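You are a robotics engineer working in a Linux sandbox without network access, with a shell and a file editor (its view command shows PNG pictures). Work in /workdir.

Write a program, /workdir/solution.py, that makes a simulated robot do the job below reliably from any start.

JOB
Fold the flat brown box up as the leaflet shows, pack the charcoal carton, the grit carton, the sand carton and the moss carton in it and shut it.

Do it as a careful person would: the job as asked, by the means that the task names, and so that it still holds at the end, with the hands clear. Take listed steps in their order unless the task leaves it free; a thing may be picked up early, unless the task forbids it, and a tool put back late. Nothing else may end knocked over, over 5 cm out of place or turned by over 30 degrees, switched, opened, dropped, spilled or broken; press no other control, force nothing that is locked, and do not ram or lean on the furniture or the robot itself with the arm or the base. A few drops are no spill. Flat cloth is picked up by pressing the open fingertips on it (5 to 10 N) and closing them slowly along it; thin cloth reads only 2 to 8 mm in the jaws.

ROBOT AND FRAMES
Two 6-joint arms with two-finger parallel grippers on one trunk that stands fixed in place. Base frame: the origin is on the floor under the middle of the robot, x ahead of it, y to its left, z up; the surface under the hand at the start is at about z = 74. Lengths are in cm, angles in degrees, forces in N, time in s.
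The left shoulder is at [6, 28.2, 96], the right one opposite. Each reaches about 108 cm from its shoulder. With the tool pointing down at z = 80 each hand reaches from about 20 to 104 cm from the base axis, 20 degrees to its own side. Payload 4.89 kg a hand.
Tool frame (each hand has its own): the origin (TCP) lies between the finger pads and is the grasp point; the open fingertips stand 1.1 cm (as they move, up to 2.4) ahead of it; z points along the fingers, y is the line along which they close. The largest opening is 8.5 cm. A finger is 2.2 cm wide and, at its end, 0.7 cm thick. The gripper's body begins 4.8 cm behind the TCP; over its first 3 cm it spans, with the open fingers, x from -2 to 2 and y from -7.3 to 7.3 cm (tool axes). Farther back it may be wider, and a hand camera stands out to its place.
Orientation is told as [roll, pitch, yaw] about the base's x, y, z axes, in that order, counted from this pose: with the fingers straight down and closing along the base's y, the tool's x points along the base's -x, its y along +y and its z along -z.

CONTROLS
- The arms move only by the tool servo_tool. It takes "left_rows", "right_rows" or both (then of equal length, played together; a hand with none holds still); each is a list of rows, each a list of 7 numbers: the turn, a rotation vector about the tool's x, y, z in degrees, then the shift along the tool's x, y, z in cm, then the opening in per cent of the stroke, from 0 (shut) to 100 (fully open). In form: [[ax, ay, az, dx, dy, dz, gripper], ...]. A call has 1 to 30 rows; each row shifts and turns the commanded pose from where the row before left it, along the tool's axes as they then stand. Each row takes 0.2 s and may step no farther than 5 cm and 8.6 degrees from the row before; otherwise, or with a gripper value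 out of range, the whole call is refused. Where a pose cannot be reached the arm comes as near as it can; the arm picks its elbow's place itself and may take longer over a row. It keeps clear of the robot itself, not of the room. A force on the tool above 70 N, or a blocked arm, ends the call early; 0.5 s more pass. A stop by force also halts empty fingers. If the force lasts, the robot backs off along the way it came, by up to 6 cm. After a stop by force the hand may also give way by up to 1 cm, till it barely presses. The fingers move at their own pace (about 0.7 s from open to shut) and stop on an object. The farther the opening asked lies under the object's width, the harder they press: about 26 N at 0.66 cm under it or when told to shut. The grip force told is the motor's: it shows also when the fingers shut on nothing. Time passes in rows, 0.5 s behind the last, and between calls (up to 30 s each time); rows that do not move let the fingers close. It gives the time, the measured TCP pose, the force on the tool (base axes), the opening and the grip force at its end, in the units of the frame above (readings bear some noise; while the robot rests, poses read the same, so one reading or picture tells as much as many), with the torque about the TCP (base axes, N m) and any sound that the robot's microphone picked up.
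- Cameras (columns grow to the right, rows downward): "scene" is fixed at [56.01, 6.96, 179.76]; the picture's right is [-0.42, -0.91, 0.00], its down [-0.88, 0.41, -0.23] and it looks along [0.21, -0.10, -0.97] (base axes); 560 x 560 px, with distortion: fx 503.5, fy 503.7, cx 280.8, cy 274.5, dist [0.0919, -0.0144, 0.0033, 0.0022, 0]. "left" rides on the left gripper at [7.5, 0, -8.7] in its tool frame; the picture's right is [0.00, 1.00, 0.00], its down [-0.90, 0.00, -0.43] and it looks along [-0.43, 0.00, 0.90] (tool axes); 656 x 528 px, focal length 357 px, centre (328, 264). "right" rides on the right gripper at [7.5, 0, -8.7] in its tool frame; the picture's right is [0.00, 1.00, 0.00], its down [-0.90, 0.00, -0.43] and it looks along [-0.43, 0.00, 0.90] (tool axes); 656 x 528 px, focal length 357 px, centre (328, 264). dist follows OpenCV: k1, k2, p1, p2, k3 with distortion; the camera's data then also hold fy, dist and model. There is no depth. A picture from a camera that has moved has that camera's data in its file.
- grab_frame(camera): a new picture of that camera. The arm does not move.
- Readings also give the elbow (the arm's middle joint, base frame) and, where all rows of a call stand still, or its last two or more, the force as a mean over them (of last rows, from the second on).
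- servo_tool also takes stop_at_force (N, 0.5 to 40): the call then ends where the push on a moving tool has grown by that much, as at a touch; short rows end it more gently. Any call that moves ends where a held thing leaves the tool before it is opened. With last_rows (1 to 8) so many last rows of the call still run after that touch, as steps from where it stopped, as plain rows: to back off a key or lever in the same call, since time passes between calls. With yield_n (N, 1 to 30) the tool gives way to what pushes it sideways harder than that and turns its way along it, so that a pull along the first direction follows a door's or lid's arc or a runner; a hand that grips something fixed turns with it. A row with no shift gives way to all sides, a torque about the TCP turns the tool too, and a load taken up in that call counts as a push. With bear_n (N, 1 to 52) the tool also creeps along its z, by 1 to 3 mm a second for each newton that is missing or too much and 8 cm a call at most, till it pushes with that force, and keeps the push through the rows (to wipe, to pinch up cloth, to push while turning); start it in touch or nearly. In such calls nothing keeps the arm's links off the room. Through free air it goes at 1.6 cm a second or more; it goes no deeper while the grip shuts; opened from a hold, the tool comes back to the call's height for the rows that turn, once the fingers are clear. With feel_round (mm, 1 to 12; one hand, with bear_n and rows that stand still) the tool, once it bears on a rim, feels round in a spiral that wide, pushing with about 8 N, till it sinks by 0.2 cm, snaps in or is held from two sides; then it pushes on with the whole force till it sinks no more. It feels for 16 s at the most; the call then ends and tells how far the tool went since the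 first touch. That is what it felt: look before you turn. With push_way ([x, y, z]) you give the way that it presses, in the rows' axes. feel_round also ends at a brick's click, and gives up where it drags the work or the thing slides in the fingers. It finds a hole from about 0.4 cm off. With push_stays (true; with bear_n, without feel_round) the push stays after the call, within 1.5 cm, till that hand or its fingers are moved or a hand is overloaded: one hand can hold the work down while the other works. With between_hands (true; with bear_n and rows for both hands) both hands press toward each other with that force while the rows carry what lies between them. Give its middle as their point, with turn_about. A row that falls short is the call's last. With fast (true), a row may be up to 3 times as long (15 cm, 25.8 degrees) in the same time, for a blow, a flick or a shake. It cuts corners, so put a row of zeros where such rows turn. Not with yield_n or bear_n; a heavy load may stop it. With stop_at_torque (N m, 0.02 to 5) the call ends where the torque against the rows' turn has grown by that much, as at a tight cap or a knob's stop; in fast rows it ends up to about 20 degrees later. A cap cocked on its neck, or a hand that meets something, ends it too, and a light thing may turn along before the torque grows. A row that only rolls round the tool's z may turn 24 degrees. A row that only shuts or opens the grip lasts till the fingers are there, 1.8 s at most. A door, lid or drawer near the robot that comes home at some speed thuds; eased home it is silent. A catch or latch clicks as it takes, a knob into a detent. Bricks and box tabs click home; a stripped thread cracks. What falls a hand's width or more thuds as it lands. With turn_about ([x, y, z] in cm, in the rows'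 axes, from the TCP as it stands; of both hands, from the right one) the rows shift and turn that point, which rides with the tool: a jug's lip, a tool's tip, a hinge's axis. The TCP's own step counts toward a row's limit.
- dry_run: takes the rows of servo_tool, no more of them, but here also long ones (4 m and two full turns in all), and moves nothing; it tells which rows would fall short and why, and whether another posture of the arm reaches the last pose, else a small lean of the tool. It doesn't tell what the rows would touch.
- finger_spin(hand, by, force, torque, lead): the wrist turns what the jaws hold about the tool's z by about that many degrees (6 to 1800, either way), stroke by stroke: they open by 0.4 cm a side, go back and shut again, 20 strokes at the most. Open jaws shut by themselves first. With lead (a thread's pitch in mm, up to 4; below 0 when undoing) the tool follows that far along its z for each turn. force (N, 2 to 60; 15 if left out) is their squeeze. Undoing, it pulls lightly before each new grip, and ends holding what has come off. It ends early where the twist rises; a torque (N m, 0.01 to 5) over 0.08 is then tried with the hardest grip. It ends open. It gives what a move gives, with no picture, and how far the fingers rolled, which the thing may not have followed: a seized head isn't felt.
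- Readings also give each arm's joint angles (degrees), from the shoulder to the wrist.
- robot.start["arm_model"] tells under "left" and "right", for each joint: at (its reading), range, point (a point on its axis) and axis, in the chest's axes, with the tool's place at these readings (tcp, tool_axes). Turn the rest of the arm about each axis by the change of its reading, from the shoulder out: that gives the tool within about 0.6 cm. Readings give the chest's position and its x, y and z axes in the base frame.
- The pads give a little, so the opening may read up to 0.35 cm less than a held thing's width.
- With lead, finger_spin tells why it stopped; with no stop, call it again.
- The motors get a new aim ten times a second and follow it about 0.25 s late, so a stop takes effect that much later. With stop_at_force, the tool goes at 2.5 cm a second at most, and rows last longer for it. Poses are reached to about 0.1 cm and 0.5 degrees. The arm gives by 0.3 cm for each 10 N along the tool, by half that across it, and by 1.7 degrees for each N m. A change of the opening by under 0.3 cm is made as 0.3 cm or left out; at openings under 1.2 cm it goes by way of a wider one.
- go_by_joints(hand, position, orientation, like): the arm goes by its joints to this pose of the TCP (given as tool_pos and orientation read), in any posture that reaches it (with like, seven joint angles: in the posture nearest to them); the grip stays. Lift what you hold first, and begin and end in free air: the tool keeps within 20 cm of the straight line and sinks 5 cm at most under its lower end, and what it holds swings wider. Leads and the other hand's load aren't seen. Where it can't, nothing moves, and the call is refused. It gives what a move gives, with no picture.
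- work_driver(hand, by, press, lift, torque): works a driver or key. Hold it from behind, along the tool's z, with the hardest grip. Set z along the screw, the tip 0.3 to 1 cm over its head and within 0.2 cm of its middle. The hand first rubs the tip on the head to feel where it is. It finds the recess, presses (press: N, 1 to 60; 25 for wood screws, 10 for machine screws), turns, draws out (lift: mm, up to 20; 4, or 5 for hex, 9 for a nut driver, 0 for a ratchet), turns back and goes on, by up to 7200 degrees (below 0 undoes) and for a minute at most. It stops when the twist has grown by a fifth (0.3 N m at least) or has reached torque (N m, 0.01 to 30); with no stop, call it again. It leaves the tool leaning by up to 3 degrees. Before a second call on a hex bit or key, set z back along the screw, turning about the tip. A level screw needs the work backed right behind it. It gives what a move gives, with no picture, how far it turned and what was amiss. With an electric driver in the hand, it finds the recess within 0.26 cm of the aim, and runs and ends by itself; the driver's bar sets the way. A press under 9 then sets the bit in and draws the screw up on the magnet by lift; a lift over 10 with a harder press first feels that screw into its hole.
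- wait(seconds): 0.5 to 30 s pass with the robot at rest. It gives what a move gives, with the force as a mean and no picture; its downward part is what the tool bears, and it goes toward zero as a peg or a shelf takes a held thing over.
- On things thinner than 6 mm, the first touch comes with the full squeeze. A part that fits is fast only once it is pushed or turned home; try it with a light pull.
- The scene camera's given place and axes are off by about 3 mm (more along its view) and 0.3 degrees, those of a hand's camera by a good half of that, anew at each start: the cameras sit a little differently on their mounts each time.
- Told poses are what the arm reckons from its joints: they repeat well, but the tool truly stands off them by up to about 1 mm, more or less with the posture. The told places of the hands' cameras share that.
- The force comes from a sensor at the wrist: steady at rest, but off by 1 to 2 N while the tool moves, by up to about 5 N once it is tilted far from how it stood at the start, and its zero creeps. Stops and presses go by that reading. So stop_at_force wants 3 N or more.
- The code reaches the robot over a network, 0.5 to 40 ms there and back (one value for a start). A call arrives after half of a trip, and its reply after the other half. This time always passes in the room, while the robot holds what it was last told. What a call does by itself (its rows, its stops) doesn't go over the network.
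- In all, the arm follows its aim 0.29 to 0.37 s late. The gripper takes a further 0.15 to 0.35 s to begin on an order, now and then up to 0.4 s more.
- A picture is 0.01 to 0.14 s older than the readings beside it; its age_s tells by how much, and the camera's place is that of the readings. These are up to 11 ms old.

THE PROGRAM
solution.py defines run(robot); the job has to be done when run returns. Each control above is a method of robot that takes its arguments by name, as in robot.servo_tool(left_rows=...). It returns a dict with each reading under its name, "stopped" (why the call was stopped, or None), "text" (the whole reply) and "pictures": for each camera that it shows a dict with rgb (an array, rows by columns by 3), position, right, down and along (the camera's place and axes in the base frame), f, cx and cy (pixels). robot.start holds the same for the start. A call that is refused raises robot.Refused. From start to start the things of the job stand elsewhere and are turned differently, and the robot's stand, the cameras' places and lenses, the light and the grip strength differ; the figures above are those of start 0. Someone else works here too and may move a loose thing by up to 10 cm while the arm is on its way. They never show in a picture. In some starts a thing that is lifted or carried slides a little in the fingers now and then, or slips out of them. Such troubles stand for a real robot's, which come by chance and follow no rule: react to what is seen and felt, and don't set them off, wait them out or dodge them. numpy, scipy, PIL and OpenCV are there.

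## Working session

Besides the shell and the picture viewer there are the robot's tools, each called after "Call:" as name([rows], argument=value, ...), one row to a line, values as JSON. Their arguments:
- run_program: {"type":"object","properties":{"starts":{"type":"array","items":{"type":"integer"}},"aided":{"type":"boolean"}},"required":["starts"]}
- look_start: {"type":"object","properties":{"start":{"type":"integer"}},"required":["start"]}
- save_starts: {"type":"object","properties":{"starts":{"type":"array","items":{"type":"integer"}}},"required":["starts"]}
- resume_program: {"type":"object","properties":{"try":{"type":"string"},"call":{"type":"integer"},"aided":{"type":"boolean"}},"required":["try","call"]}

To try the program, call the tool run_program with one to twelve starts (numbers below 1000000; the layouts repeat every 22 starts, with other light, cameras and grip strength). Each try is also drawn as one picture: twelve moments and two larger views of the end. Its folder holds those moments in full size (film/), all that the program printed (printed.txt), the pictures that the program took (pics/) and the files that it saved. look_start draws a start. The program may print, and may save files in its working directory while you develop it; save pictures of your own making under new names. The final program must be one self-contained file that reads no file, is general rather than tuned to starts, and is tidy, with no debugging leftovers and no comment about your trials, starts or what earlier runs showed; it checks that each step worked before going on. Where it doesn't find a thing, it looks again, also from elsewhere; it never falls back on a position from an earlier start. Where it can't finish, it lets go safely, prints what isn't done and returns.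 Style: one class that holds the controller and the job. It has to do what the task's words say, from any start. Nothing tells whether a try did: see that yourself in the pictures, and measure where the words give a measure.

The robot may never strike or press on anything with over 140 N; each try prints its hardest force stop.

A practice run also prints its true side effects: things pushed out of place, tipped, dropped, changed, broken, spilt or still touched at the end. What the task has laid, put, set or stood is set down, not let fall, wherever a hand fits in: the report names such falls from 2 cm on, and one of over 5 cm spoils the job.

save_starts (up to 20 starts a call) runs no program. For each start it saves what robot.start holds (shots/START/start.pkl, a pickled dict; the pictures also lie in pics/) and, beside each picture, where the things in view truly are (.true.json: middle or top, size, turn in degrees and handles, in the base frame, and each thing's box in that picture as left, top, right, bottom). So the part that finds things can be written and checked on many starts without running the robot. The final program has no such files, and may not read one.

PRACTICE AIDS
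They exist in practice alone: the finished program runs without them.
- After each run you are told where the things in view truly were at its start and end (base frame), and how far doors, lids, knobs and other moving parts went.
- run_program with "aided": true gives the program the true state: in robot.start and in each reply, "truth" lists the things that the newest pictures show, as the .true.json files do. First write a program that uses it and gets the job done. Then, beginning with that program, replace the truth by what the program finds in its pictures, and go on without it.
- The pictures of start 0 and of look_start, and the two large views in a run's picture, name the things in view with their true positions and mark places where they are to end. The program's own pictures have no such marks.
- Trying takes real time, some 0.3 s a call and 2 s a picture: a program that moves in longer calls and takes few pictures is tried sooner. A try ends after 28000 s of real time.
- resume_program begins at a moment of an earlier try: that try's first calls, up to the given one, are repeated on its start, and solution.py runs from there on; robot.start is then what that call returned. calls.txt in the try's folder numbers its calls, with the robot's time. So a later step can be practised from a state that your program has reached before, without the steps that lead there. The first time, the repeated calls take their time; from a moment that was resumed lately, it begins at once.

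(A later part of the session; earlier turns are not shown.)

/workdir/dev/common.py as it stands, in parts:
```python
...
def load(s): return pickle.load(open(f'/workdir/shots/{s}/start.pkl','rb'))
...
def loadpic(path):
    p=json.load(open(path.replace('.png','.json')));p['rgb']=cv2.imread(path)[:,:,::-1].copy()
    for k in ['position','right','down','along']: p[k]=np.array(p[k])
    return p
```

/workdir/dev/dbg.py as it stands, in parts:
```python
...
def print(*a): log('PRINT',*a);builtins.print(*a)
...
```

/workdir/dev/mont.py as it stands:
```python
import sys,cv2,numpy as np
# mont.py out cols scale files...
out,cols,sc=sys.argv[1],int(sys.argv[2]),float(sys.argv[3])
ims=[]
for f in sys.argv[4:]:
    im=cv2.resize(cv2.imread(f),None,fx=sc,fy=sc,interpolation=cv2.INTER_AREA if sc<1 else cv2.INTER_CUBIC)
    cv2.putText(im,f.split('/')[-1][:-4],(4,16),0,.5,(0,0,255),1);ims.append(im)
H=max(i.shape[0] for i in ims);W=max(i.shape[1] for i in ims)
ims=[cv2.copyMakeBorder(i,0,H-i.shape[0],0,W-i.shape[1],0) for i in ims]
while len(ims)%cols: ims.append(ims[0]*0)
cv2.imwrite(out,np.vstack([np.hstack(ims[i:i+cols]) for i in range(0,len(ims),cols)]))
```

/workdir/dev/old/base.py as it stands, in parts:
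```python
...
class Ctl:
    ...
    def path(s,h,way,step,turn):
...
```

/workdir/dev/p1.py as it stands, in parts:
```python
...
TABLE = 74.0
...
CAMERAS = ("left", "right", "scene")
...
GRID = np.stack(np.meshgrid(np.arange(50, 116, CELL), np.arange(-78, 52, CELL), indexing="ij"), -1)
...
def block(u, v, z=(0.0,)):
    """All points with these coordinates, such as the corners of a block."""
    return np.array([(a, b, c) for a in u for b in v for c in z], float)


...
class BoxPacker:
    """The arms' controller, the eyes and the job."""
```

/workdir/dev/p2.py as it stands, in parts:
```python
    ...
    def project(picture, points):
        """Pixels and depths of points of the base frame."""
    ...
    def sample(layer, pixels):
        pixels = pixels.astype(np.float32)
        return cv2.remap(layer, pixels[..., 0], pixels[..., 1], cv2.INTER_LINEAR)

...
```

View /workdir/dev/a.png

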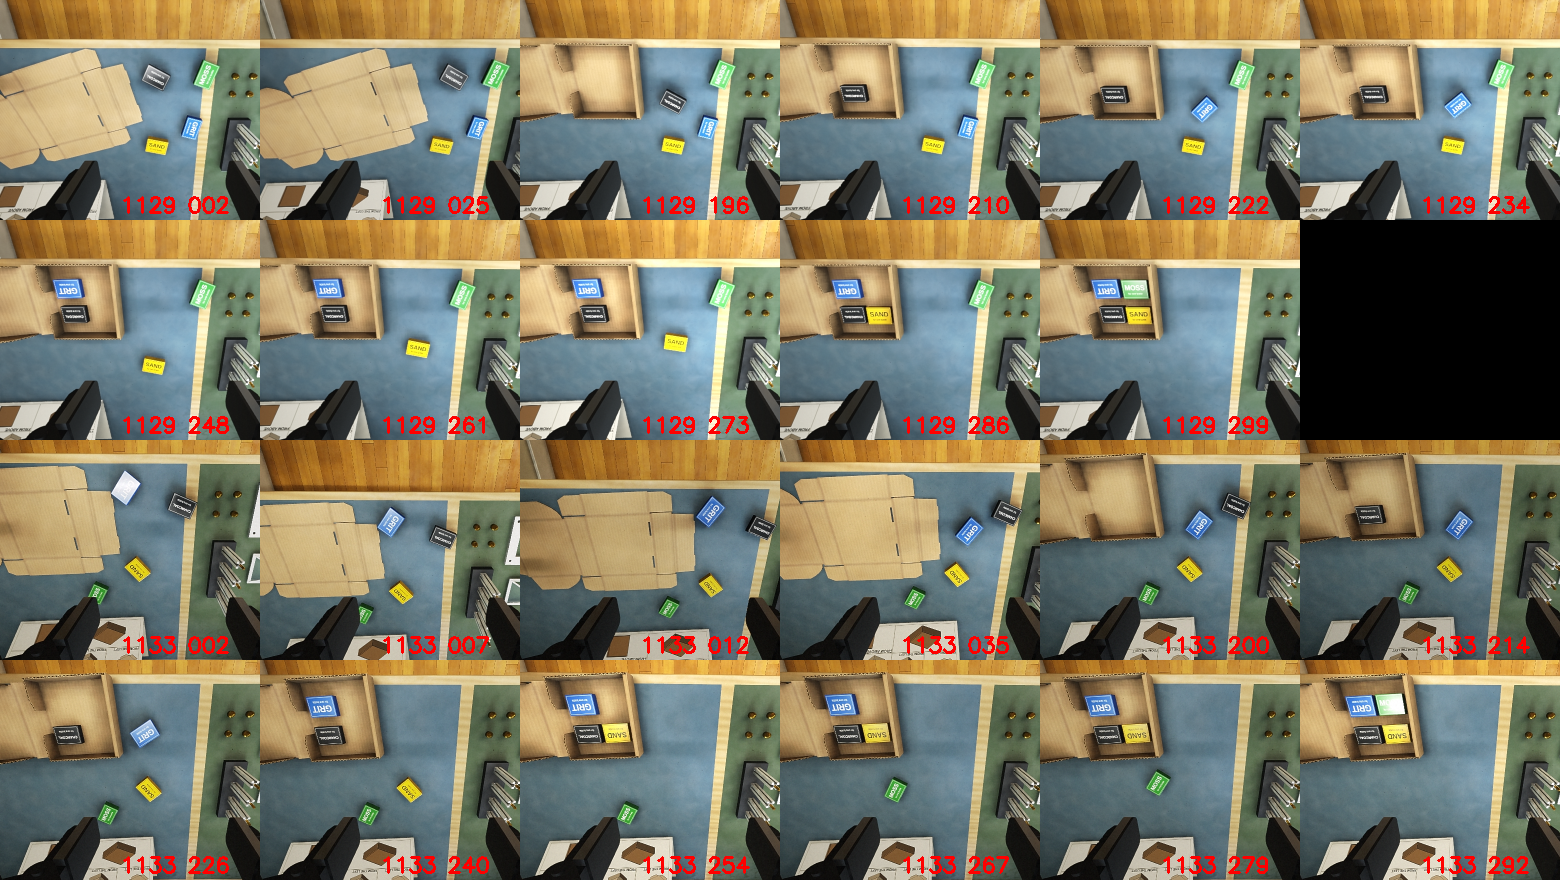

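```bash
cd /workdir/dev; cat p6.py; ls ../runs/085_start1137/pics/*.png | xargs -n1 basename | tr '\n' ' '; echo; ls ../runs/085_start1122/pics/*.png | xargs -n1 basename | tr '\n' ' '
```

```text
    # ------------------------------------------------------------------ folding

    def pull_blank(self):
        """Slide the blank to where both hands reach all of it, its near side over the table's edge."""
        spots = np.array([(-1, 9, 0), (-1, -20, 0)])
        axes = tool(-60, 28, (-0.7, 0.7)), tool(60)
        for _ in range(8):
            if all(abs(self.bench - self.box) < (1.3, 1.8, 3)):
                return
            self.clear_bench()
            # The fingertips slip on the card, so they go farther than it should. It turns
            # only while it slides, so the way bends to the right by as much as it has to turn.
            travel = self.to_box(placed(spots, self.bench)) - spots
            travel *= min(1.25, 18 / np.linalg.norm(travel, axis=1).max())
            bend = turn(UP, -self.box[2]) @ vec(0, -min(6, 1.5 * max(0, abs(self.box[2]) - 2)))
            shares = np.linspace(0, 1, int(np.hypot(np.linalg.norm(travel, axis=1).max(), 2 * bend[1]) / 0.8) + 3)
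            steps = [(0, 1.5), (0, 0.5), (0, 0), *((s, -0.5) for s in shares), (1, -0.5), (1, 0.5), (1, 24), (1, 24)]
            points = [spots + (s - 0.1) * travel + (1 - abs(2 * s - 1)) * bend + z * UP for s, z in steps]
            ways = [[self.at(pair[i], axes[i], facing=UP) for pair in points] for i in (0, 1)]
            self.go_both(*[self.over(hand, way[0]) for hand, way in zip(HANDS, ways)])
            self.go_both(*ways)
            if not self.see_box(self.look(*CAMERAS), spread=35):
                self.find_things()
        raise RuntimeError("the blank could not be slid into reach")

    def pin(self, hold):
        """Hold the card down with one hand while the other finds out exactly where it lies."""
        hand, spot, _, point, view = HOLDS[hold]
        other = HANDS[1 - HANDS.index(hand)]
        for _ in range(4):
            if self.pressing == hold and apart(self.tip(hand), spot) < 1.5:
                return
            self.release()
            self.go(other, self.over(other, self.at(point, view), 20))
            self.press(hold)
            self.see_box(self.look(other, "scene"))
        raise RuntimeError("the box did not stay under the holding hand")

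    def inspect(self, hand, v, names):
        """Look from above whether panels that were folded stand as they should."""
        self.go(hand, self.over(hand, self.at((-2, v, 19), tool(0))) + STAY)
        picture = self.look(hand)[0]
        self.see_box([picture])
        fallen = [name for name in names if not self.stands(picture, name)]
        self.creases.update(dict.fromkeys(fallen, 0))
        if fallen:
            raise RuntimeError(f"the {' and the '.join(fallen)} did not stay up")

    def unfolded(self, names):
        return [name for name in names if self.creases.get(name) != 90]

    def lift_edge(self, hand, spot, out, axes, push, track):
        """Bend a flat panel up: push on its edge, and let friction carry it along a track of (inward, up) steps."""
        def edge(inward, z):
            return self.at(spot - inward * out + z * UP, axes, facing=out)

        self.go(hand, self.over(hand, edge(-0.7, 1), 10))
        for harder in (0, 2, 4):
            zero, bite = self.force(hand) @ out, 0.03 * push
            # The near edges overhang the table, and a push on the far ones bends the arm upward.
            start, depth = {-1: (-0.6, -0.6), 0: (-0.2, -0.2), 1: (-0.2, -0.5)}[out[0]]
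            self.go(hand, [edge(-0.7, z) for z in (0.3, start, start)])
            for _ in range(6):
                self.go(hand, [edge(bite, depth)] * 2, step=0.4)
                missing, height = push + harder - (self.force(hand) @ out - zero), self.tip(hand)[2]
                already_up = (spot - self.tip(hand)) @ out > 0.6
                if already_up or missing < 2 and height < 0.09:
                    break
                bite += np.clip(0.045 * missing, 0, 0.5)
                depth -= np.clip(height, 0, 0.3)
            self.go(hand, [edge(bite + inward, depth + z) for inward, z in track], step=0.5)
            if already_up or self.force(hand) @ out - zero > 1.8:
                return
            self.go(hand, [edge(-1, track[-1][1])])
        raise RuntimeError("a panel's edge could not be lifted")

    def fold_over(self, name, along, push, end, dwell, drift=0.0):
        """Fold a flat panel far past upright with the right hand, so that it springs back to upright."""
        _, way, corners = PANELS[name]
        out, length, axes = vec(*way), max(d for d, _ in corners) - corners[0][0], tool(90)
        crease, radius = out * corners[0][0] + vec(0, along), 0.76 * length

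        def beside(r, z, aside=0.0):
            return self.at(crease + r * out + vec(0, aside, z), axes, facing=out)

        self.lift_edge("right", crease + length * out, out, axes, push,
                       [((length - 0.6) * (1 - cos(a)), (length - 0.3) * sin(a)) for a in range(4, 57, 4)])
        # The panel now stands off the table, so the fingertips can take it again from lower down.
        self.go("right", [beside(length + 1, 0.8 * length)] + [beside(length + 0.8, 0.3)] * 2
                + [beside(length * cos(a) + CARD / 2, length * sin(a) - 1.2) for a in (21, 60)], step=0.6)
        laying = [beside(radius * cos(a) + CARD / 2 * sin(a), radius * sin(a) + CARD / 2 * (1 - cos(a)), drift)
                  for a in np.linspace(90, end, 10)]
        self.go("right", laying + STAY * dwell, step=0.8)
        self.go("right", laying[::-3] + [beside(4, radius + 0.5, drift)], step=2)
        self.creases[name] = 90

    def raise_sides(self):
        """Fold both sides up. Their ears end splayed outward."""
        sides = ("near side", "far side")
        self.pin("floor from the front")
        for name in self.unfolded(sides):
            self.fold_over(name, along=-1, push=18, end=183, dwell=30)
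        self.creases.update({name: -44 for name in PANELS if name.endswith(" ear")})
        self.inspect("right", -17, sides)

    def fold_ear(self, hand, name, lean):
        """Sweep an ear inward round its upright crease, well past square."""
        parent, (_, end), _ = PANELS[name]
        side, axes, way = PANELS[parent][1][0], tool(0, lean, (0, end)), []
        for a in np.linspace(-55, 170, 19):
            along, normal = vec(-side * sin(a), end * cos(a)), vec(side * cos(a), end * sin(a))
            crease = vec(side * 8.75, end * 8.35, np.interp(a, (40, 90), (1.1, 2.5)))
            point = crease + np.interp(a, (30, 90), (4.8, 4)) * along + CARD / 2 * normal
            way.append(self.at(point, axes, facing=normal, thick=1.25))
        self.go(hand, self.over(hand, way[0], 8))
        self.go(hand, way + STAY * 5, step=1.3)
        self.go(hand, way[:12:-2] + [(way[14][0] + 6 * UP, None, None)], step=2)
        self.creases[name] = 90

    def fold_ears(self):
        """Fold the four ears in, each hand those at its own end while the other holds the floor."""
        for hold, hand, end, lean, lookout in (("floor from the front", "right", "back", 12, -17),
                                               ("floor from the back", "left", "front", 24, 16)):
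            ears = self.unfolded((f"far {end} ear", f"near {end} ear"))
            if ears:
                self.pin(hold)
                for name in ears:
                    self.fold_ear(hand, name, lean)
                self.inspect(hand, lookout, ears)

    def fork(self, v, z, lean, opening):
        """The waypoint for the left hand astride the front wall, with its inner fingertip at (v, z)."""
        axes = tool(0, lean)
        return self.at(vec(PINCH, v, z) + axes[:, 1] * opening / 2, axes, opening)

    def raise_front_wall(self):
        """Bend the front wall's free end off the table, wedge the fingers under it and lead the whole wall up."""
        # A light push and a high track break the upper crease of the wall itself, and spare the inner wall's.
        self.creases["wall top"] = 28
        self.lift_edge("left", vec(0, 19.7), vec(*FRONT), tool(0), 13,
                       [(0.04, 0.9), (0.16, 1.8), (0.62, 3.5), (1.2, 4.3), (1.8, 5), (2.7, 5.2), (3.2, 5.3)])
        self.go("left", [self.at((0, 21.3, 5), tool(0))] + [self.fork(21.6, 0.75, 30, 0)] * 3, step=1)
        zero = self.force("left")
        self.go("left", [self.fork(v, z, 30, 0) for v, z in ((19, 0.75), (15.6, 1.7))], step=0.8)
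        self.go("left", [self.fork(9.2 + 6.7 * cos(a), 6.7 * sin(a), 30, 0) for a in range(25, 101, 5)], step=0.6)
        if np.linalg.norm((self.force("left") - zero)[1:]) < 1.5:
            raise RuntimeError("the front wall did not come up")
        self.creases["front wall"] = 90

    def roll_front_wall(self):
        """Roll the inner wall down over the ears with one finger while the other backs the front wall."""
        def rolled(angle):
            top, lean = min(angle - 10, 97), np.interp(angle, (50, 90, 155), (24, 18, 0))
            v = 8.65 - 0.7 * sin(top) - 4.5 * sin(angle) + CARD / 2 * cos(angle)
            z = 5.45 + 0.7 * cos(top) + 4.5 * cos(angle) + CARD / 2 * sin(angle)
            return self.fork(v, z, lean, (np.interp(angle, (85, 105), (9.1, 8.75)) - v) / cos(lean))

        self.pin("floor from the back")
        if "inner wall" in self.creases:
            # The wall has sprung half open, and comes upright again when its inner part is pushed down.
            way = [self.fork(8.65 + 6.8 * cos(a), 6.8 * sin(a), 45 - a / 5, 5.3) for a in range(60, 136, 5)]
            self.go("left", self.over("left", way[0], 13))
        else:
            self.raise_front_wall()
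            way = [self.fork(8.6 - o * cos(24), 6.8 + o * sin(24), 24, o) for o in np.linspace(0.5, 4.3, 8)]
            way += [rolled(angle) for angle in range(55, 101, 5)]
        self.move(0.6, left=way)
        self.creases.update({"wall top": 90, "inner wall": 90})
        for angle in range(108, 159, 10):
            self.move(0.6, left=[rolled(angle - 5), rolled(angle)])
        # A slight pull upward lets the tabs ride over the floor to their slots.
        for pull in (0, 0.3, 0.6):
            for v, z, opening in ((7.1, 1.7, 1.7), (7.5, 1.9, 1.3), (8.3, 1.9, 0)):
                self.move(0.4, left=[self.fork(v, z + pull, 0, opening)] * 3)
            if 0.7 < self.width("left") < 1.1:
                return
        self.move(left=[(None, None, 7)] + STAY)
        raise RuntimeError("the inner wall did not come down against the front wall")

    def lock_tabs(self):
        """Ease the tabs into their slots, and press on the double wall's top till both have clicked."""
        _, v, z = self.tip("left")
        for down, opening in ((0.4, 0), (0.5, 1.3), (0.5, 2.6)):
            self.move(0.4, left=[self.at((PINCH, v, z - down), tool(0), opening)] * 3)
        self.go("left", [self.at((PINCH, v, 7), tool(0), 2.6)], step=2)
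        for u in (0, -4, 4):
            above = self.at((u, v - 0.2, 7), tool(0))
            self.go("left", [above] * 3 + [self.at((u, v - 0.2, 4.4), tool(0))] * 5 + [above], step=0.5)
            if self.clicks >= 2:
                return
        raise RuntimeError("the tabs did not click home")

    def fold_front_wall(self):
        """Raise the front wall, roll it over the ears and lock it."""
        self.roll_front_wall()
        self.lock_tabs()

    def make_room_for_lid(self):
        """Slide the box leftward by its front wall, so that both hands can get at the lid."""
        grip = (PINCH, 8.3, 1.5)
        self.go("left", self.over("left", self.at(grip, tool(0), 3.0), 8), step=2)
        self.release()
        self.move(left=[(None, None, 0.0)] + STAY)
        self.go("right", self.over("right", self.at((0, -16, 24), tool(90))))
        goal = self.box = self.bench + (0.7, 10, 0)
        self.move(left=[self.at(grip, tool(0))] + STAY, step=1.5)
        self.let_go("left")
        if not self.see_box(self.look("right", "scene")) or apart(self.box, goal) > 2.5:
            raise RuntimeError("the box did not come along")

    def raise_back_wall(self):
        """Crease the back wall: it stays pinned to the table while the tray is stood up against it."""
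        def tray_at(angle, gap=-0.45):
            normal = vec(0, cos(angle), sin(angle))
            point = vec(0, -8.65, CARD / 2) + (17.45 + gap) * normal + 2.5 * vec(0, -sin(angle), cos(angle))
            return self.at(point, tool(0, 30), facing=normal)

        self.pin("back wall")
        self.go("left", [self.at((0, 12, 8), tool(0, 30)), tray_at(0, 1), tray_at(0, 0), tray_at(0)])
        self.go("left", [tray_at(a) for a in range(5, 96, 5)] + STAY * 15)
        stood = self.force("left")[2] > 4
        self.go("left", [tray_at(a) for a in range(90, 44, -5)])
        self.go("left", [tray_at(45, 2), tray_at(45, 8)])
        if not stood:
            raise RuntimeError("the back wall was not creased")
        self.creases["back wall"] = 22

    def fold_wings_and_flap(self):
        """Fold the lid's two wings and its flap in while the left hand holds the lid flat."""
        self.pin("lid")
        for name in self.unfolded(("near wing", "far wing")):
            self.fold_over(name, along=-22.5, push=15, end=174, dwell=5, drift=-3)
            self.go("right", [self.at((u, -32, 8), tool(90)) for u in (self.tip("right")[0], 13)])
        for name in self.unfolded(("flap",)):
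            self.fold_over(name, along=0, push=15, end=155, dwell=5)
        self.inspect("right", -35, ("near wing", "far wing", "flap"))
        self.release()
        self.go("left", [self.at((0, -10, 20), tool(0, 30))])

000_left.png 000_right.png 000_scene.png 002_left.png 003_right.png 004_scene.png 007_left.png 008_right.png 010_left.png 011_right.png 014_left.png 025_left.png 026_right.png 027_scene.png 029_left.png 030_right.png 031_scene.png 037_left.png 038_right.png 039_scene.png 043_left.png 044_right.png 045_scene.png 051_right.png 052_scene.png 078_right.png 088_right.png 095_left.png 096_scene.png 106_left.png 142_right.png 143_scene.png 148_left.png 149_scene.png 161_right.png 162_scene.png 168_right.png 169_scene.png 198_right.png 206_left.png 207_right.png 208_scene.png 213_right.png 214_scene.png 228_right.png 235_left.png 236_right.png 237_scene.png 242_right.png 243_scene.png 258_right.png 265_left.png 266_right.png 267_scene.png 272_right.png 273_scene.png 288_right.png 
000_left.png 000_right.png 000_scene.png 002_left.png 003_right.png 004_scene.png 007_left.png 008_right.png 010_left.png 011_right.png 017_left.png 018_right.png 019_scene.png 023_left.png 024_right.png 025_scene.png 031_right.png 032_scene.png 059_right.png 070_right.png 078_left.png 079_scene.png 089_left.png 127_right.png 128_scene.png 133_left.png 134_scene.png 147_right.png 148_scene.png 178_right.png 182_left.png 183_right.png 184_scene.png 186_left.png 196_left.png 197_right.png 198_scene.png 200_left.png 210_left.png 211_right.png 212_scene.png 214_left.png 222_left.png 223_right.png 224_scene.png 226_left.png 227_right.png 228_scene.png 230_left.png 231_right.png 232_scene.png 234_left.png 235_right.png 236_scene.png 238_left.png 239_right.png 240_scene.png 246_left.png 247_right.png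 248_scene.png 250_left.png 251_right.png 252_scene.png 254_left.png 255_right.png 256_scene.png 258_left.png 259_right.png 260_scene.png 262_left.png 263_right.png 264_scene.png 270_left.png 271_right.png 272_scene.png 274_left.png 275_right.png 276_scene.png 278_left.png 279_right.png 280_scene.png 282_left.png 283_right.png 284_scene.png 286_left.png 287_right.png 288_scene.png 294_left.png 295_right.png 296_scene.png 298_left.png 299_right.png 300_scene.png 302_left.png 303_right.png 304_scene.png 306_left.png 307_right.png 308_scene.png 310_left.png 311_right.png 312_scene.png 
```

```bash
cd /workdir/dev; R=../runs/085_start1137/pics; S=../runs/085_start1122/pics; python mont.py a.png 3 0.75 $R/198_right.png $R/228_right.png $R/288_right.png $S/178_right.png $S/210_left.png $S/222_left.png
```

```text
(no output)
```

View /workdir/dev/a.png

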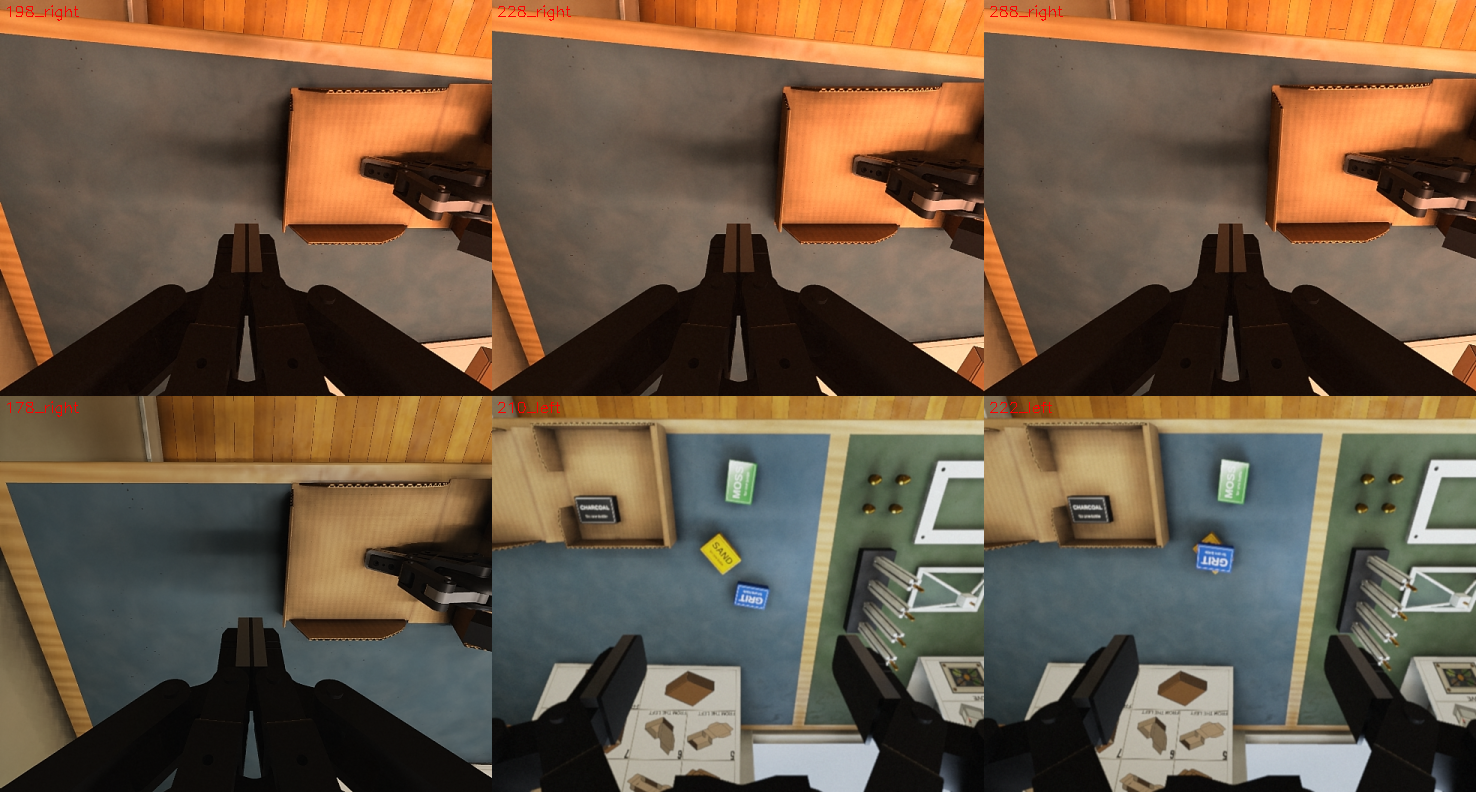

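Call:
save_starts(starts=[200,201,202,203,204,205,206,207,208,209,210,211,212,213,214,215,216,217,218,219])

```text
shots/200: start.pkl, pics/000_scene.true.json, pics/000_right.true.json, pics/000_left.true.json
shots/201: start.pkl, pics/000_scene.true.json, pics/000_right.true.json, pics/000_left.true.json
shots/202: start.pkl, pics/000_scene.true.json, pics/000_right.true.json, pics/000_left.true.json
shots/203: start.pkl, pics/000_scene.true.json, pics/000_right.true.json, pics/000_left.true.json
shots/204: start.pkl, pics/000_scene.true.json, pics/000_right.true.json, pics/000_left.true.json
shots/205: start.pkl, pics/000_scene.true.json, pics/000_right.true.json, pics/000_left.true.json
shots/206: start.pkl, pics/000_scene.true.json, pics/000_right.true.json, pics/000_left.true.json
shots/207: start.pkl, pics/000_scene.true.json, pics/000_right.true.json, pics/000_left.true.json
shots/208: start.pkl, pics/000_scene.true.json, pics/000_right.true.json, pics/000_left.true.json
shots/209: start.pkl, pics/000_scene.true.json, pics/000_right.true.json, pics/000_left.true.json
shots/210: start.pkl, pics/000_scene.true.json, pics/000_right.true.json, pics/000_left.true.json
shots/211: start.pkl, pics/000_scene.true.json, pics/000_right.true.json, pics/000_left.true.json
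shots/212: start.pkl, pics/000_scene.true.json, pics/000_right.true.json, pics/000_left.true.json
shots/213: start.pkl, pics/000_scene.true.json, pics/000_right.true.json, pics/000_left.true.json
shots/214: start.pkl, pics/000_scene.true.json, pics/000_right.true.json, pics/000_left.true.json
shots/215: start.pkl, pics/000_scene.true.json, pics/000_right.true.json, pics/000_left.true.json
shots/216: start.pkl, pics/000_scene.true.json, pics/000_right.true.json, pics/000_left.true.json
shots/217: start.pkl, pics/000_scene.true.json, pics/000_right.true.json, pics/000_left.true.json
shots/218: start.pkl, pics/000_scene.true.json, pics/000_right.true.json, pics/000_left.true.json
shots/219: start.pkl, pics/000_scene.true.json, pics/000_right.true.json, pics/000_left.true.json
```

```bash
cd /workdir/dev; df -h /workdir | tail -1; R=../runs/085_start1137/pics; python mont.py a.png 4 0.5 $R/000_right.png $R/003_right.png $R/078_right.png $R/142_right.png $R/000_left.png $R/002_left.png $R/000_scene.png $R/143_scene.png
```

```text
/dev/vda        252G  5.5G   76G   7% /
```

View /workdir/dev/a.png

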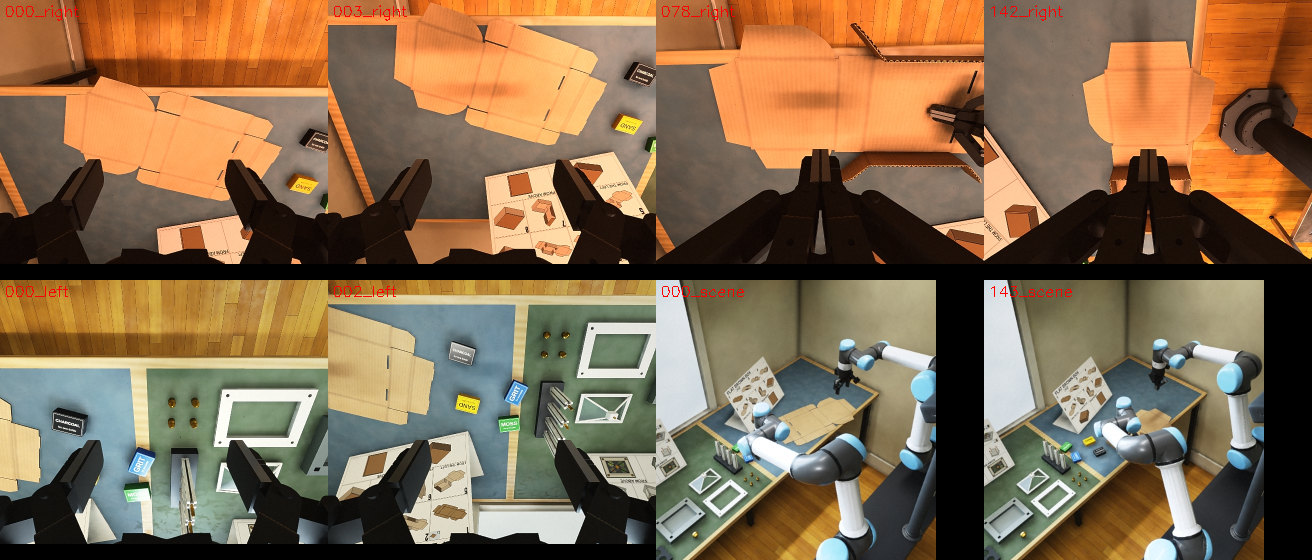

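Call:
save_starts(starts=[220,221,222,223,224,225,226,227,228,229,230,231,232,233,234,235,236,237,238,239])

```text
shots/220: start.pkl, pics/000_scene.true.json, pics/000_right.true.json, pics/000_left.true.json
shots/221: start.pkl, pics/000_scene.true.json, pics/000_right.true.json, pics/000_left.true.json
shots/222: start.pkl, pics/000_scene.true.json, pics/000_right.true.json, pics/000_left.true.json
shots/223: start.pkl, pics/000_scene.true.json, pics/000_right.true.json, pics/000_left.true.json
shots/224: start.pkl, pics/000_scene.true.json, pics/000_right.true.json, pics/000_left.true.json
shots/225: start.pkl, pics/000_scene.true.json, pics/000_right.true.json, pics/000_left.true.json
shots/226: start.pkl, pics/000_scene.true.json, pics/000_right.true.json, pics/000_left.true.json
shots/227: start.pkl, pics/000_scene.true.json, pics/000_right.true.json, pics/000_left.true.json
shots/228: start.pkl, pics/000_scene.true.json, pics/000_right.true.json, pics/000_left.true.json
shots/229: start.pkl, pics/000_scene.true.json, pics/000_right.true.json, pics/000_left.true.json
shots/230: start.pkl, pics/000_scene.true.json, pics/000_right.true.json, pics/000_left.true.json
shots/231: start.pkl, pics/000_scene.true.json, pics/000_right.true.json, pics/000_left.true.json
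shots/232: start.pkl, pics/000_scene.true.json, pics/000_right.true.json, pics/000_left.true.json
shots/233: start.pkl, pics/000_scene.true.json, pics/000_right.true.json, pics/000_left.true.json
shots/234: start.pkl, pics/000_scene.true.json, pics/000_right.true.json, pics/000_left.true.json
shots/235: start.pkl, pics/000_scene.true.json, pics/000_right.true.json, pics/000_left.true.json
shots/236: start.pkl, pics/000_scene.true.json, pics/000_right.true.json, pics/000_left.true.json
shots/237: start.pkl, pics/000_scene.true.json, pics/000_right.true.json, pics/000_left.true.json
shots/238: start.pkl, pics/000_scene.true.json, pics/000_right.true.json, pics/000_left.true.json
shots/239: start.pkl, pics/000_scene.true.json, pics/000_right.true.json, pics/000_left.true.json
```

Call:
save_starts(starts=[240,241,242,243,244,245,246,247,248,249,250,251,252,253,254,255,256,257,258,259])

```text
shots/240: start.pkl, pics/000_scene.true.json, pics/000_right.true.json, pics/000_left.true.json
shots/241: start.pkl, pics/000_scene.true.json, pics/000_right.true.json, pics/000_left.true.json
shots/242: start.pkl, pics/000_scene.true.json, pics/000_right.true.json, pics/000_left.true.json
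shots/243: start.pkl, pics/000_scene.true.json, pics/000_right.true.json, pics/000_left.true.json
shots/244: start.pkl, pics/000_scene.true.json, pics/000_right.true.json, pics/000_left.true.json
shots/245: start.pkl, pics/000_scene.true.json, pics/000_right.true.json, pics/000_left.true.json
shots/246: start.pkl, pics/000_scene.true.json, pics/000_right.true.json, pics/000_left.true.json
shots/247: start.pkl, pics/000_scene.true.json, pics/000_right.true.json, pics/000_left.true.json
shots/248: start.pkl, pics/000_scene.true.json, pics/000_right.true.json, pics/000_left.true.json
shots/249: start.pkl, pics/000_scene.true.json, pics/000_right.true.json, pics/000_left.true.json
shots/250: start.pkl, pics/000_scene.true.json, pics/000_right.true.json, pics/000_left.true.json
shots/251: start.pkl, pics/000_scene.true.json, pics/000_right.true.json, pics/000_left.true.json
shots/252: start.pkl, pics/000_scene.true.json, pics/000_right.true.json, pics/000_left.true.json
shots/253: start.pkl, pics/000_scene.true.json, pics/000_right.true.json, pics/000_left.true.json
shots/254: start.pkl, pics/000_scene.true.json, pics/000_right.true.json, pics/000_left.true.json
shots/255: start.pkl, pics/000_scene.true.json, pics/000_right.true.json, pics/000_left.true.json
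shots/256: start.pkl, pics/000_scene.true.json, pics/000_right.true.json, pics/000_left.true.json
shots/257: start.pkl, pics/000_scene.true.json, pics/000_right.true.json, pics/000_left.true.json
shots/258: start.pkl, pics/000_scene.true.json, pics/000_right.true.json, pics/000_left.true.json
shots/259: start.pkl, pics/000_scene.true.json, pics/000_right.true.json, pics/000_left.true.json
```

Call:
save_starts(starts=[260,261,262,263,264,265,266,267,268,269,270,271,272,273,274,275,276,277,278,279])

```text
shots/260: start.pkl, pics/000_scene.true.json, pics/000_right.true.json, pics/000_left.true.json
shots/261: start.pkl, pics/000_scene.true.json, pics/000_right.true.json, pics/000_left.true.json
shots/262: start.pkl, pics/000_scene.true.json, pics/000_right.true.json, pics/000_left.true.json
shots/263: start.pkl, pics/000_scene.true.json, pics/000_right.true.json, pics/000_left.true.json
shots/264: start.pkl, pics/000_scene.true.json, pics/000_right.true.json, pics/000_left.true.json
shots/265: start.pkl, pics/000_scene.true.json, pics/000_right.true.json, pics/000_left.true.json
shots/266: start.pkl, pics/000_scene.true.json, pics/000_right.true.json, pics/000_left.true.json
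shots/267: start.pkl, pics/000_scene.true.json, pics/000_right.true.json, pics/000_left.true.json
shots/268: start.pkl, pics/000_scene.true.json, pics/000_right.true.json, pics/000_left.true.json
shots/269: start.pkl, pics/000_scene.true.json, pics/000_right.true.json, pics/000_left.true.json
shots/270: start.pkl, pics/000_scene.true.json, pics/000_right.true.json, pics/000_left.true.json
shots/271: start.pkl, pics/000_scene.true.json, pics/000_right.true.json, pics/000_left.true.json
shots/272: start.pkl, pics/000_scene.true.json, pics/000_right.true.json, pics/000_left.true.json
shots/273: start.pkl, pics/000_scene.true.json, pics/000_right.true.json, pics/000_left.true.json
shots/274: start.pkl, pics/000_scene.true.json, pics/000_right.true.json, pics/000_left.true.json
shots/275: start.pkl, pics/000_scene.true.json, pics/000_right.true.json, pics/000_left.true.json
shots/276: start.pkl, pics/000_scene.true.json, pics/000_right.true.json, pics/000_left.true.json
shots/277: start.pkl, pics/000_scene.true.json, pics/000_right.true.json, pics/000_left.true.json
shots/278: start.pkl, pics/000_scene.true.json, pics/000_right.true.json, pics/000_left.true.json
shots/279: start.pkl, pics/000_scene.true.json, pics/000_right.true.json, pics/000_left.true.json
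```

Call:
save_starts(starts=[280,281,282,283,284,285,286,287,288,289,290,291,292,293,294,295,296,297,298,299])

```text
shots/280: start.pkl, pics/000_scene.true.json, pics/000_right.true.json, pics/000_left.true.json
shots/281: start.pkl, pics/000_scene.true.json, pics/000_right.true.json, pics/000_left.true.json
shots/282: start.pkl, pics/000_scene.true.json, pics/000_right.true.json, pics/000_left.true.json
shots/283: start.pkl, pics/000_scene.true.json, pics/000_right.true.json, pics/000_left.true.json
shots/284: start.pkl, pics/000_scene.true.json, pics/000_right.true.json, pics/000_left.true.json
shots/285: start.pkl, pics/000_scene.true.json, pics/000_right.true.json, pics/000_left.true.json
shots/286: start.pkl, pics/000_scene.true.json, pics/000_right.true.json, pics/000_left.true.json
shots/287: start.pkl, pics/000_scene.true.json, pics/000_right.true.json, pics/000_left.true.json
shots/288: start.pkl, pics/000_scene.true.json, pics/000_right.true.json, pics/000_left.true.json
shots/289: start.pkl, pics/000_scene.true.json, pics/000_right.true.json, pics/000_left.true.json
shots/290: start.pkl, pics/000_scene.true.json, pics/000_right.true.json, pics/000_left.true.json
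shots/291: start.pkl, pics/000_scene.true.json, pics/000_right.true.json, pics/000_left.true.json
shots/292: start.pkl, pics/000_scene.true.json, pics/000_right.true.json, pics/000_left.true.json
shots/293: start.pkl, pics/000_scene.true.json, pics/000_right.true.json, pics/000_left.true.json
shots/294: start.pkl, pics/000_scene.true.json, pics/000_right.true.json, pics/000_left.true.json
shots/295: start.pkl, pics/000_scene.true.json, pics/000_right.true.json, pics/000_left.true.json
shots/296: start.pkl, pics/000_scene.true.json, pics/000_right.true.json, pics/000_left.true.json
shots/297: start.pkl, pics/000_scene.true.json, pics/000_right.true.json, pics/000_left.true.json
shots/298: start.pkl, pics/000_scene.true.json, pics/000_right.true.json, pics/000_left.true.json
shots/299: start.pkl, pics/000_scene.true.json, pics/000_right.true.json, pics/000_left.true.json
```

Call:
save_starts(starts=[300,301,302,303,304,305,306,307,308,309,310,311,312,313,314,315,316,317,318,319])

```text
shots/300: start.pkl, pics/000_scene.true.json, pics/000_right.true.json, pics/000_left.true.json
shots/301: start.pkl, pics/000_scene.true.json, pics/000_right.true.json, pics/000_left.true.json
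shots/302: start.pkl, pics/000_scene.true.json, pics/000_right.true.json, pics/000_left.true.json
shots/303: start.pkl, pics/000_scene.true.json, pics/000_right.true.json, pics/000_left.true.json
shots/304: start.pkl, pics/000_scene.true.json, pics/000_right.true.json, pics/000_left.true.json
shots/305: start.pkl, pics/000_scene.true.json, pics/000_right.true.json, pics/000_left.true.json
shots/306: start.pkl, pics/000_scene.true.json, pics/000_right.true.json, pics/000_left.true.json
shots/307: start.pkl, pics/000_scene.true.json, pics/000_right.true.json, pics/000_left.true.json
shots/308: start.pkl, pics/000_scene.true.json, pics/000_right.true.json, pics/000_left.true.json
shots/309: start.pkl, pics/000_scene.true.json, pics/000_right.true.json, pics/000_left.true.json
shots/310: start.pkl, pics/000_scene.true.json, pics/000_right.true.json, pics/000_left.true.json
shots/311: start.pkl, pics/000_scene.true.json, pics/000_right.true.json, pics/000_left.true.json
shots/312: start.pkl, pics/000_scene.true.json, pics/000_right.true.json, pics/000_left.true.json
shots/313: start.pkl, pics/000_scene.true.json, pics/000_right.true.json, pics/000_left.true.json
shots/314: start.pkl, pics/000_scene.true.json, pics/000_right.true.json, pics/000_left.true.json
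shots/315: start.pkl, pics/000_scene.true.json, pics/000_right.true.json, pics/000_left.true.json
shots/316: start.pkl, pics/000_scene.true.json, pics/000_right.true.json, pics/000_left.true.json
shots/317: start.pkl, pics/000_scene.true.json, pics/000_right.true.json, pics/000_left.true.json
shots/318: start.pkl, pics/000_scene.true.json, pics/000_right.true.json, pics/000_left.true.json
shots/319: start.pkl, pics/000_scene.true.json, pics/000_right.true.json, pics/000_left.true.json
```

Call:
save_starts(starts=[320,321,322,323,324,325,326,327,328,329,330,331,332,333,334,335,336,337,338,339])

```text
shots/320: start.pkl, pics/000_scene.true.json, pics/000_right.true.json, pics/000_left.true.json
shots/321: start.pkl, pics/000_scene.true.json, pics/000_right.true.json, pics/000_left.true.json
shots/322: start.pkl, pics/000_scene.true.json, pics/000_right.true.json, pics/000_left.true.json
shots/323: start.pkl, pics/000_scene.true.json, pics/000_right.true.json, pics/000_left.true.json
shots/324: start.pkl, pics/000_scene.true.json, pics/000_right.true.json, pics/000_left.true.json
shots/325: start.pkl, pics/000_scene.true.json, pics/000_right.true.json, pics/000_left.true.json
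shots/326: start.pkl, pics/000_scene.true.json, pics/000_right.true.json, pics/000_left.true.json
shots/327: start.pkl, pics/000_scene.true.json, pics/000_right.true.json, pics/000_left.true.json
shots/328: start.pkl, pics/000_scene.true.json, pics/000_right.true.json, pics/000_left.true.json
shots/329: start.pkl, pics/000_scene.true.json, pics/000_right.true.json, pics/000_left.true.json
shots/330: start.pkl, pics/000_scene.true.json, pics/000_right.true.json, pics/000_left.true.json
shots/331: start.pkl, pics/000_scene.true.json, pics/000_right.true.json, pics/000_left.true.json
shots/332: start.pkl, pics/000_scene.true.json, pics/000_right.true.json, pics/000_left.true.json
shots/333: start.pkl, pics/000_scene.true.json, pics/000_right.true.json, pics/000_left.true.json
shots/334: start.pkl, pics/000_scene.true.json, pics/000_right.true.json, pics/000_left.true.json
shots/335: start.pkl, pics/000_scene.true.json, pics/000_right.true.json, pics/000_left.true.json
shots/336: start.pkl, pics/000_scene.true.json, pics/000_right.true.json, pics/000_left.true.json
shots/337: start.pkl, pics/000_scene.true.json, pics/000_right.true.json, pics/000_left.true.json
shots/338: start.pkl, pics/000_scene.true.json, pics/000_right.true.json, pics/000_left.true.json
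shots/339: start.pkl, pics/000_scene.true.json, pics/000_right.true.json, pics/000_left.true.json
```

```bash
cd /workdir/dev; cat > cast.py <<'E'
from data import *
ML=[25,25,15.5,25,20,15.5,30,20,35,30,25,15,15,25,25,15.5,20,35,25,35,15.5,20]
D={}
for d in glob.glob('../runs/*start*'): D[int(d.split('start')[1].split('_')[0])]=d if os.path.exists(d+'/pics/000_scene.png') and int(d[8:11])>=70 else None
for d in glob.glob('../shots/*'): D[int(d.split('/')[-1])]=d
out=[]
for n,d in sorted(D.items()):
    if not d: continue
    for c in CAMERAS:
        f=f'{d}/pics/000_{c}.png'
        if not os.path.exists(f): continue
        p=loadpic(f);rgb=cv2.GaussianBlur(p['rgb'].astype(np.float32),(0,0),.7)+4
        P=block(np.arange(68,95,.7),np.arange(-55,ML[n%22]-2,.7),(74,));px=BoxPacker.project(p,P)[0][None]
        s=BoxPacker.sample(rgb,px)[0];ok=s.max(1)>35
        noise=BoxPacker.sample(abs(p['rgb'][...,1]+4-rgb[...,1]).astype(np.float32),np.round(px))[0][ok]
        s=s[ok];L=np.log(s+1e-3);b=L[:,2]-L[:,0];g=L[:,1]-(L[:,0]+L[:,2])/2
        k=abs(b-np.percentile(b,80))<.25
        out.append((n,c,np.median(b[k]),np.median(g[k]),np.median(s.max(1)[k]),np.median(noise[k]),f))
pickle.dump(out,open('cast.pkl','wb'));print(len(out))
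for i,name in ((2,'blue'),(3,'green'),(4,'bright'),(5,'noise')):
    S=sorted(out,key=lambda o:o[i]);print(name,np.percentile([o[i] for o in out],[1,5,50,95,99]));
    for part in S[:6],S[-6:]: print('  ',[(o[0],o[1][0],round(float(o[i]),2)) for o in part])
E
python cast.py
```

```text
708
blue [0.11 0.18 0.3  0.42 0.47]
   [(1132, 'r', -0.69), (245, 'r', -0.62), (33, 'r', -0.4), (1137, 'r', -0.26), (1125, 's', -0.25), (303, 'r', -0.05)]
   [(285, 'l', 0.51), (1138, 'r', 0.51), (290, 'l', 0.58), (1104, 'r', 0.61), (251, 'r', 0.63), (298, 'r', 0.69)]
green [0.02 0.04 0.06 0.08 0.1 ]
   [(1125, 's', -0.03), (1137, 'r', -0.0), (21, 's', 0.0), (25, 'l', 0.0), (1137, 's', 0.01), (304, 'r', 0.02)]
   [(245, 'r', 0.1), (33, 'r', 0.1), (1104, 'r', 0.11), (298, 'r', 0.11), (331, 'r', 0.11), (314, 's', 0.11)]
bright [ 82.11 101.04 135.96 176.61 194.46]
   [(62, 'r', 65.15), (316, 's', 74.17), (226, 'r', 76.43), (256, 's', 78.1), (1135, 's', 79.78), (1122, 'r', 79.87)]
   [(29, 'l', 199.36), (269, 'l', 199.71), (300, 'l', 200.29), (313, 'l', 201.95), (245, 'r', 203.32), (21, 's', 258.76)]
noise [0.31 0.35 0.56 1.   1.11]
   [(41, 'r', 0.3), (1118, 'l', 0.3), (247, 'l', 0.3), (294, 'r', 0.3), (303, 's', 0.3), (1105, 'r', 0.31)]
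   [(292, 'l', 1.12), (329, 's', 1.14), (1131, 's', 1.26), (1129, 's', 1.65), (1137, 's', 1.69), (21, 's', 255.82)]
```

```bash
cd /workdir/dev; python - <<'E'
import pickle,cv2,numpy as np
O=pickle.load(open('cast.pkl','rb'));S=sorted(O,key=lambda o:o[2]);T=sorted(O,key=lambda o:o[4])
I=[]
for o in S[:8]+S[-6:]+T[:2]+T[-2:]:
    im=cv2.resize(cv2.imread(o[-1]),(250,200),interpolation=cv2.INTER_AREA);cv2.putText(im,f'{o[0]}{o[1][0]} {o[2]:.2f}',(5,190),0,.6,(0,0,255),2);I.append(im)
cv2.imwrite('a.png',np.vstack([np.hstack(I[i:i+6]) for i in (0,6,12)]))
E
```

```text
(no output)
```

View /workdir/dev/a.png

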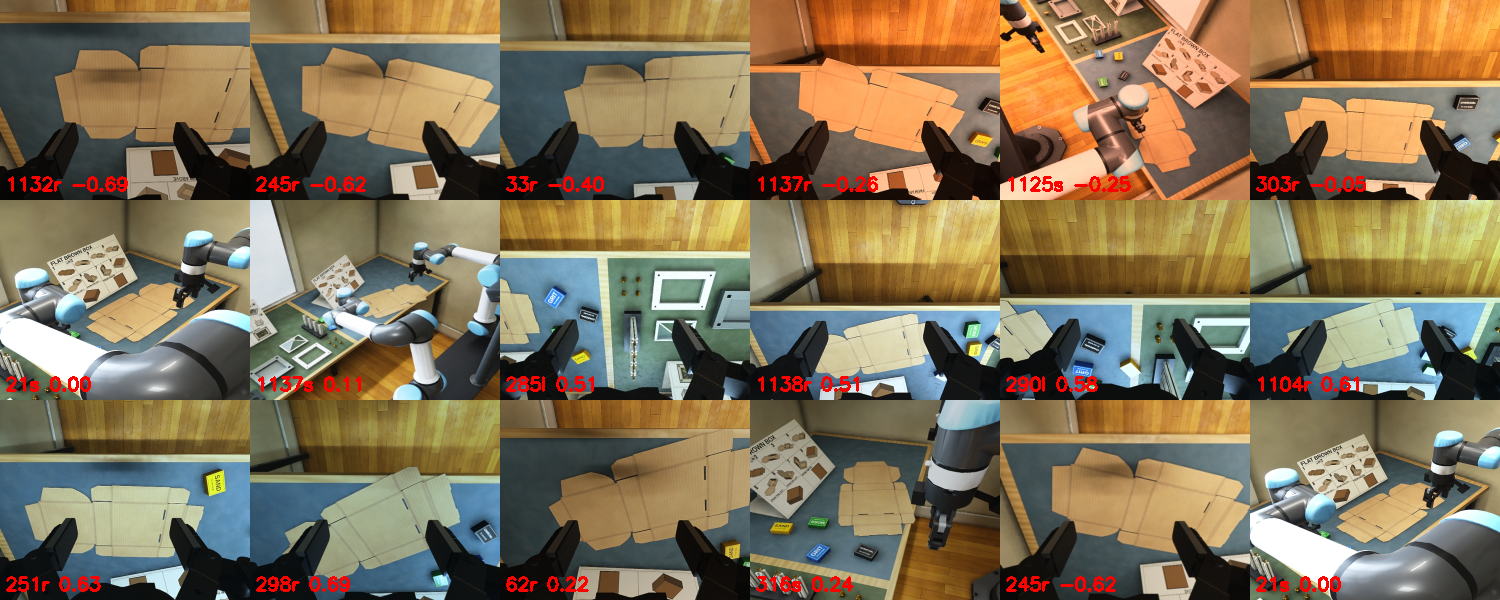

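```bash
cd /workdir/dev; cat > cast2.py <<'E'
from data import *
import multiprocessing as mp
cv2.setNumThreads(1)
def one(f):
    p=loadpic(f);rgb=cv2.GaussianBlur(p['rgb'].astype(np.float32),(0,0),.7)+4
    red,green,blue=np.moveaxis(np.log(rgb),-1,0);b,g,br=blue-red,green-(red+blue)/2,rgb.max(-1)
    lit=(abs(g-.06)<.15)&(br>40)
    old=lit&(b>.07)&(b<.7)
    pts=np.dstack([GRID,np.full(GRID.shape[:2],TABLE)])[::2,::2];px=BoxPacker.project(p,pts)[0]
    v=BoxPacker.sample(b,px)[BoxPacker.sample(lit.astype(np.float32),px)>.99]
    r=[np.median(b[old]) if old.any() else -9]
    for q in (85,90,95):
        top=np.percentile(v,q);r.append(np.median(b[lit&(abs(b-top)<.3)]))
    for q in (90,95,97):
        top=np.percentile(b[lit],q);r.append(np.median(b[lit&(abs(b-top)<.3)]))
    return r
if __name__=='__main__':
    F=sorted(glob.glob('../runs/08[345]*/pics/*.png'))[::2]+sorted(glob.glob('../shots/*/pics/*.png'))
    R=np.array(mp.Pool().map(one,F,20));print(len(F))
    good=np.array([not any(k in f for k in('start1137/','start1125/','/303/','/298/','/251/','start1104/')) for f in F])
    for i in range(1,7):
        d=abs(R[:,i]-R[:,0])*good;print(i,np.percentile(d,[50,95,99,99.8,100]).round(3),[(F[j][-28:],R[j,0].round(2),R[j,i].round(2)) for j in np.argsort(-d)[:3]])
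    for k,c in(('start1137/','right'),('start1125/','scene'),('/303/','right'),('/298/','right'),('start1104/','right')):
        S=R[[k in f and c in f for f in F]];print(k,S.min(0),S.max(0))
E
time python cast2.py | sed 's/np.float[0-9]*//g'
```

```text
1625
1 [0.   0.07 0.14 0.2  0.22] [('start1115/pics/027_scene.png', (0.22), (-0.01)), ('start1133/pics/014_scene.png', (0.24), (0.02)), ('shots/280/pics/000_scene.png', (0.21), (-0.0))]
2 [0.   0.05 0.12 0.2  0.22] [('start1115/pics/027_scene.png', (0.22), (-0.0)), ('start1133/pics/014_scene.png', (0.24), (0.02)), ('shots/280/pics/000_scene.png', (0.21), (0.0))]
3 [0.   0.04 0.12 0.2  0.4 ] [('shots/314/pics/000_scene.png', (0.41), (0.8)), ('shots/293/pics/000_scene.png', (0.33), (0.7)), ('start1143/pics/073_scene.png', (0.23), (0.48))]
4 [0.   0.08 0.18 0.21 0.23] [('start1115/pics/027_scene.png', (0.22), (-0.01)), ('start1131/pics/027_scene.png', (0.23), (0.01)), ('start1133/pics/014_scene.png', (0.24), (0.02))]
5 [0.   0.04 0.11 0.2  0.39] [('shots/293/pics/000_scene.png', (0.33), (0.72)), ('start1133/pics/014_scene.png', (0.24), (0.03)), ('shots/280/pics/000_scene.png', (0.21), (0.0))]
6 [0.   0.04 0.15 0.35 0.49] [('shots/314/pics/000_scene.png', (0.41), (0.9)), ('shots/293/pics/000_scene.png', (0.33), (0.72)), ('shots/229/pics/000_scene.png', (0.24), (0.61))]
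start1137/ [-9.   -0.32 -0.32 -0.32 -0.32 -0.32 -0.32] [-9.   -0.29 -0.29 -0.29 -0.29 -0.29 -0.29]
start1125/ [ 0.1  -0.33 -0.32 -0.32 -0.33 -0.32 -0.32] [ 0.16 -0.29 -0.28 -0.28 -0.3  -0.28 -0.27]
/303/ [ 0.29 -0.08 -0.08 -0.08 -0.08 -0.08 -0.08] [ 0.29 -0.08 -0.08 -0.08 -0.08 -0.08 -0.08]
/298/ [0.67 0.69 0.69 0.69 0.69 0.69 0.69] [0.67 0.69 0.69 0.69 0.69 0.69 0.69]
start1104/ [0.58 0.58 0.59 0.59 0.58 0.59 0.59] [0.61 0.62 0.62 0.62 0.62 0.62 0.62]
real	0m50.253s
user	1m21.601s
sys	0m11.575s
```

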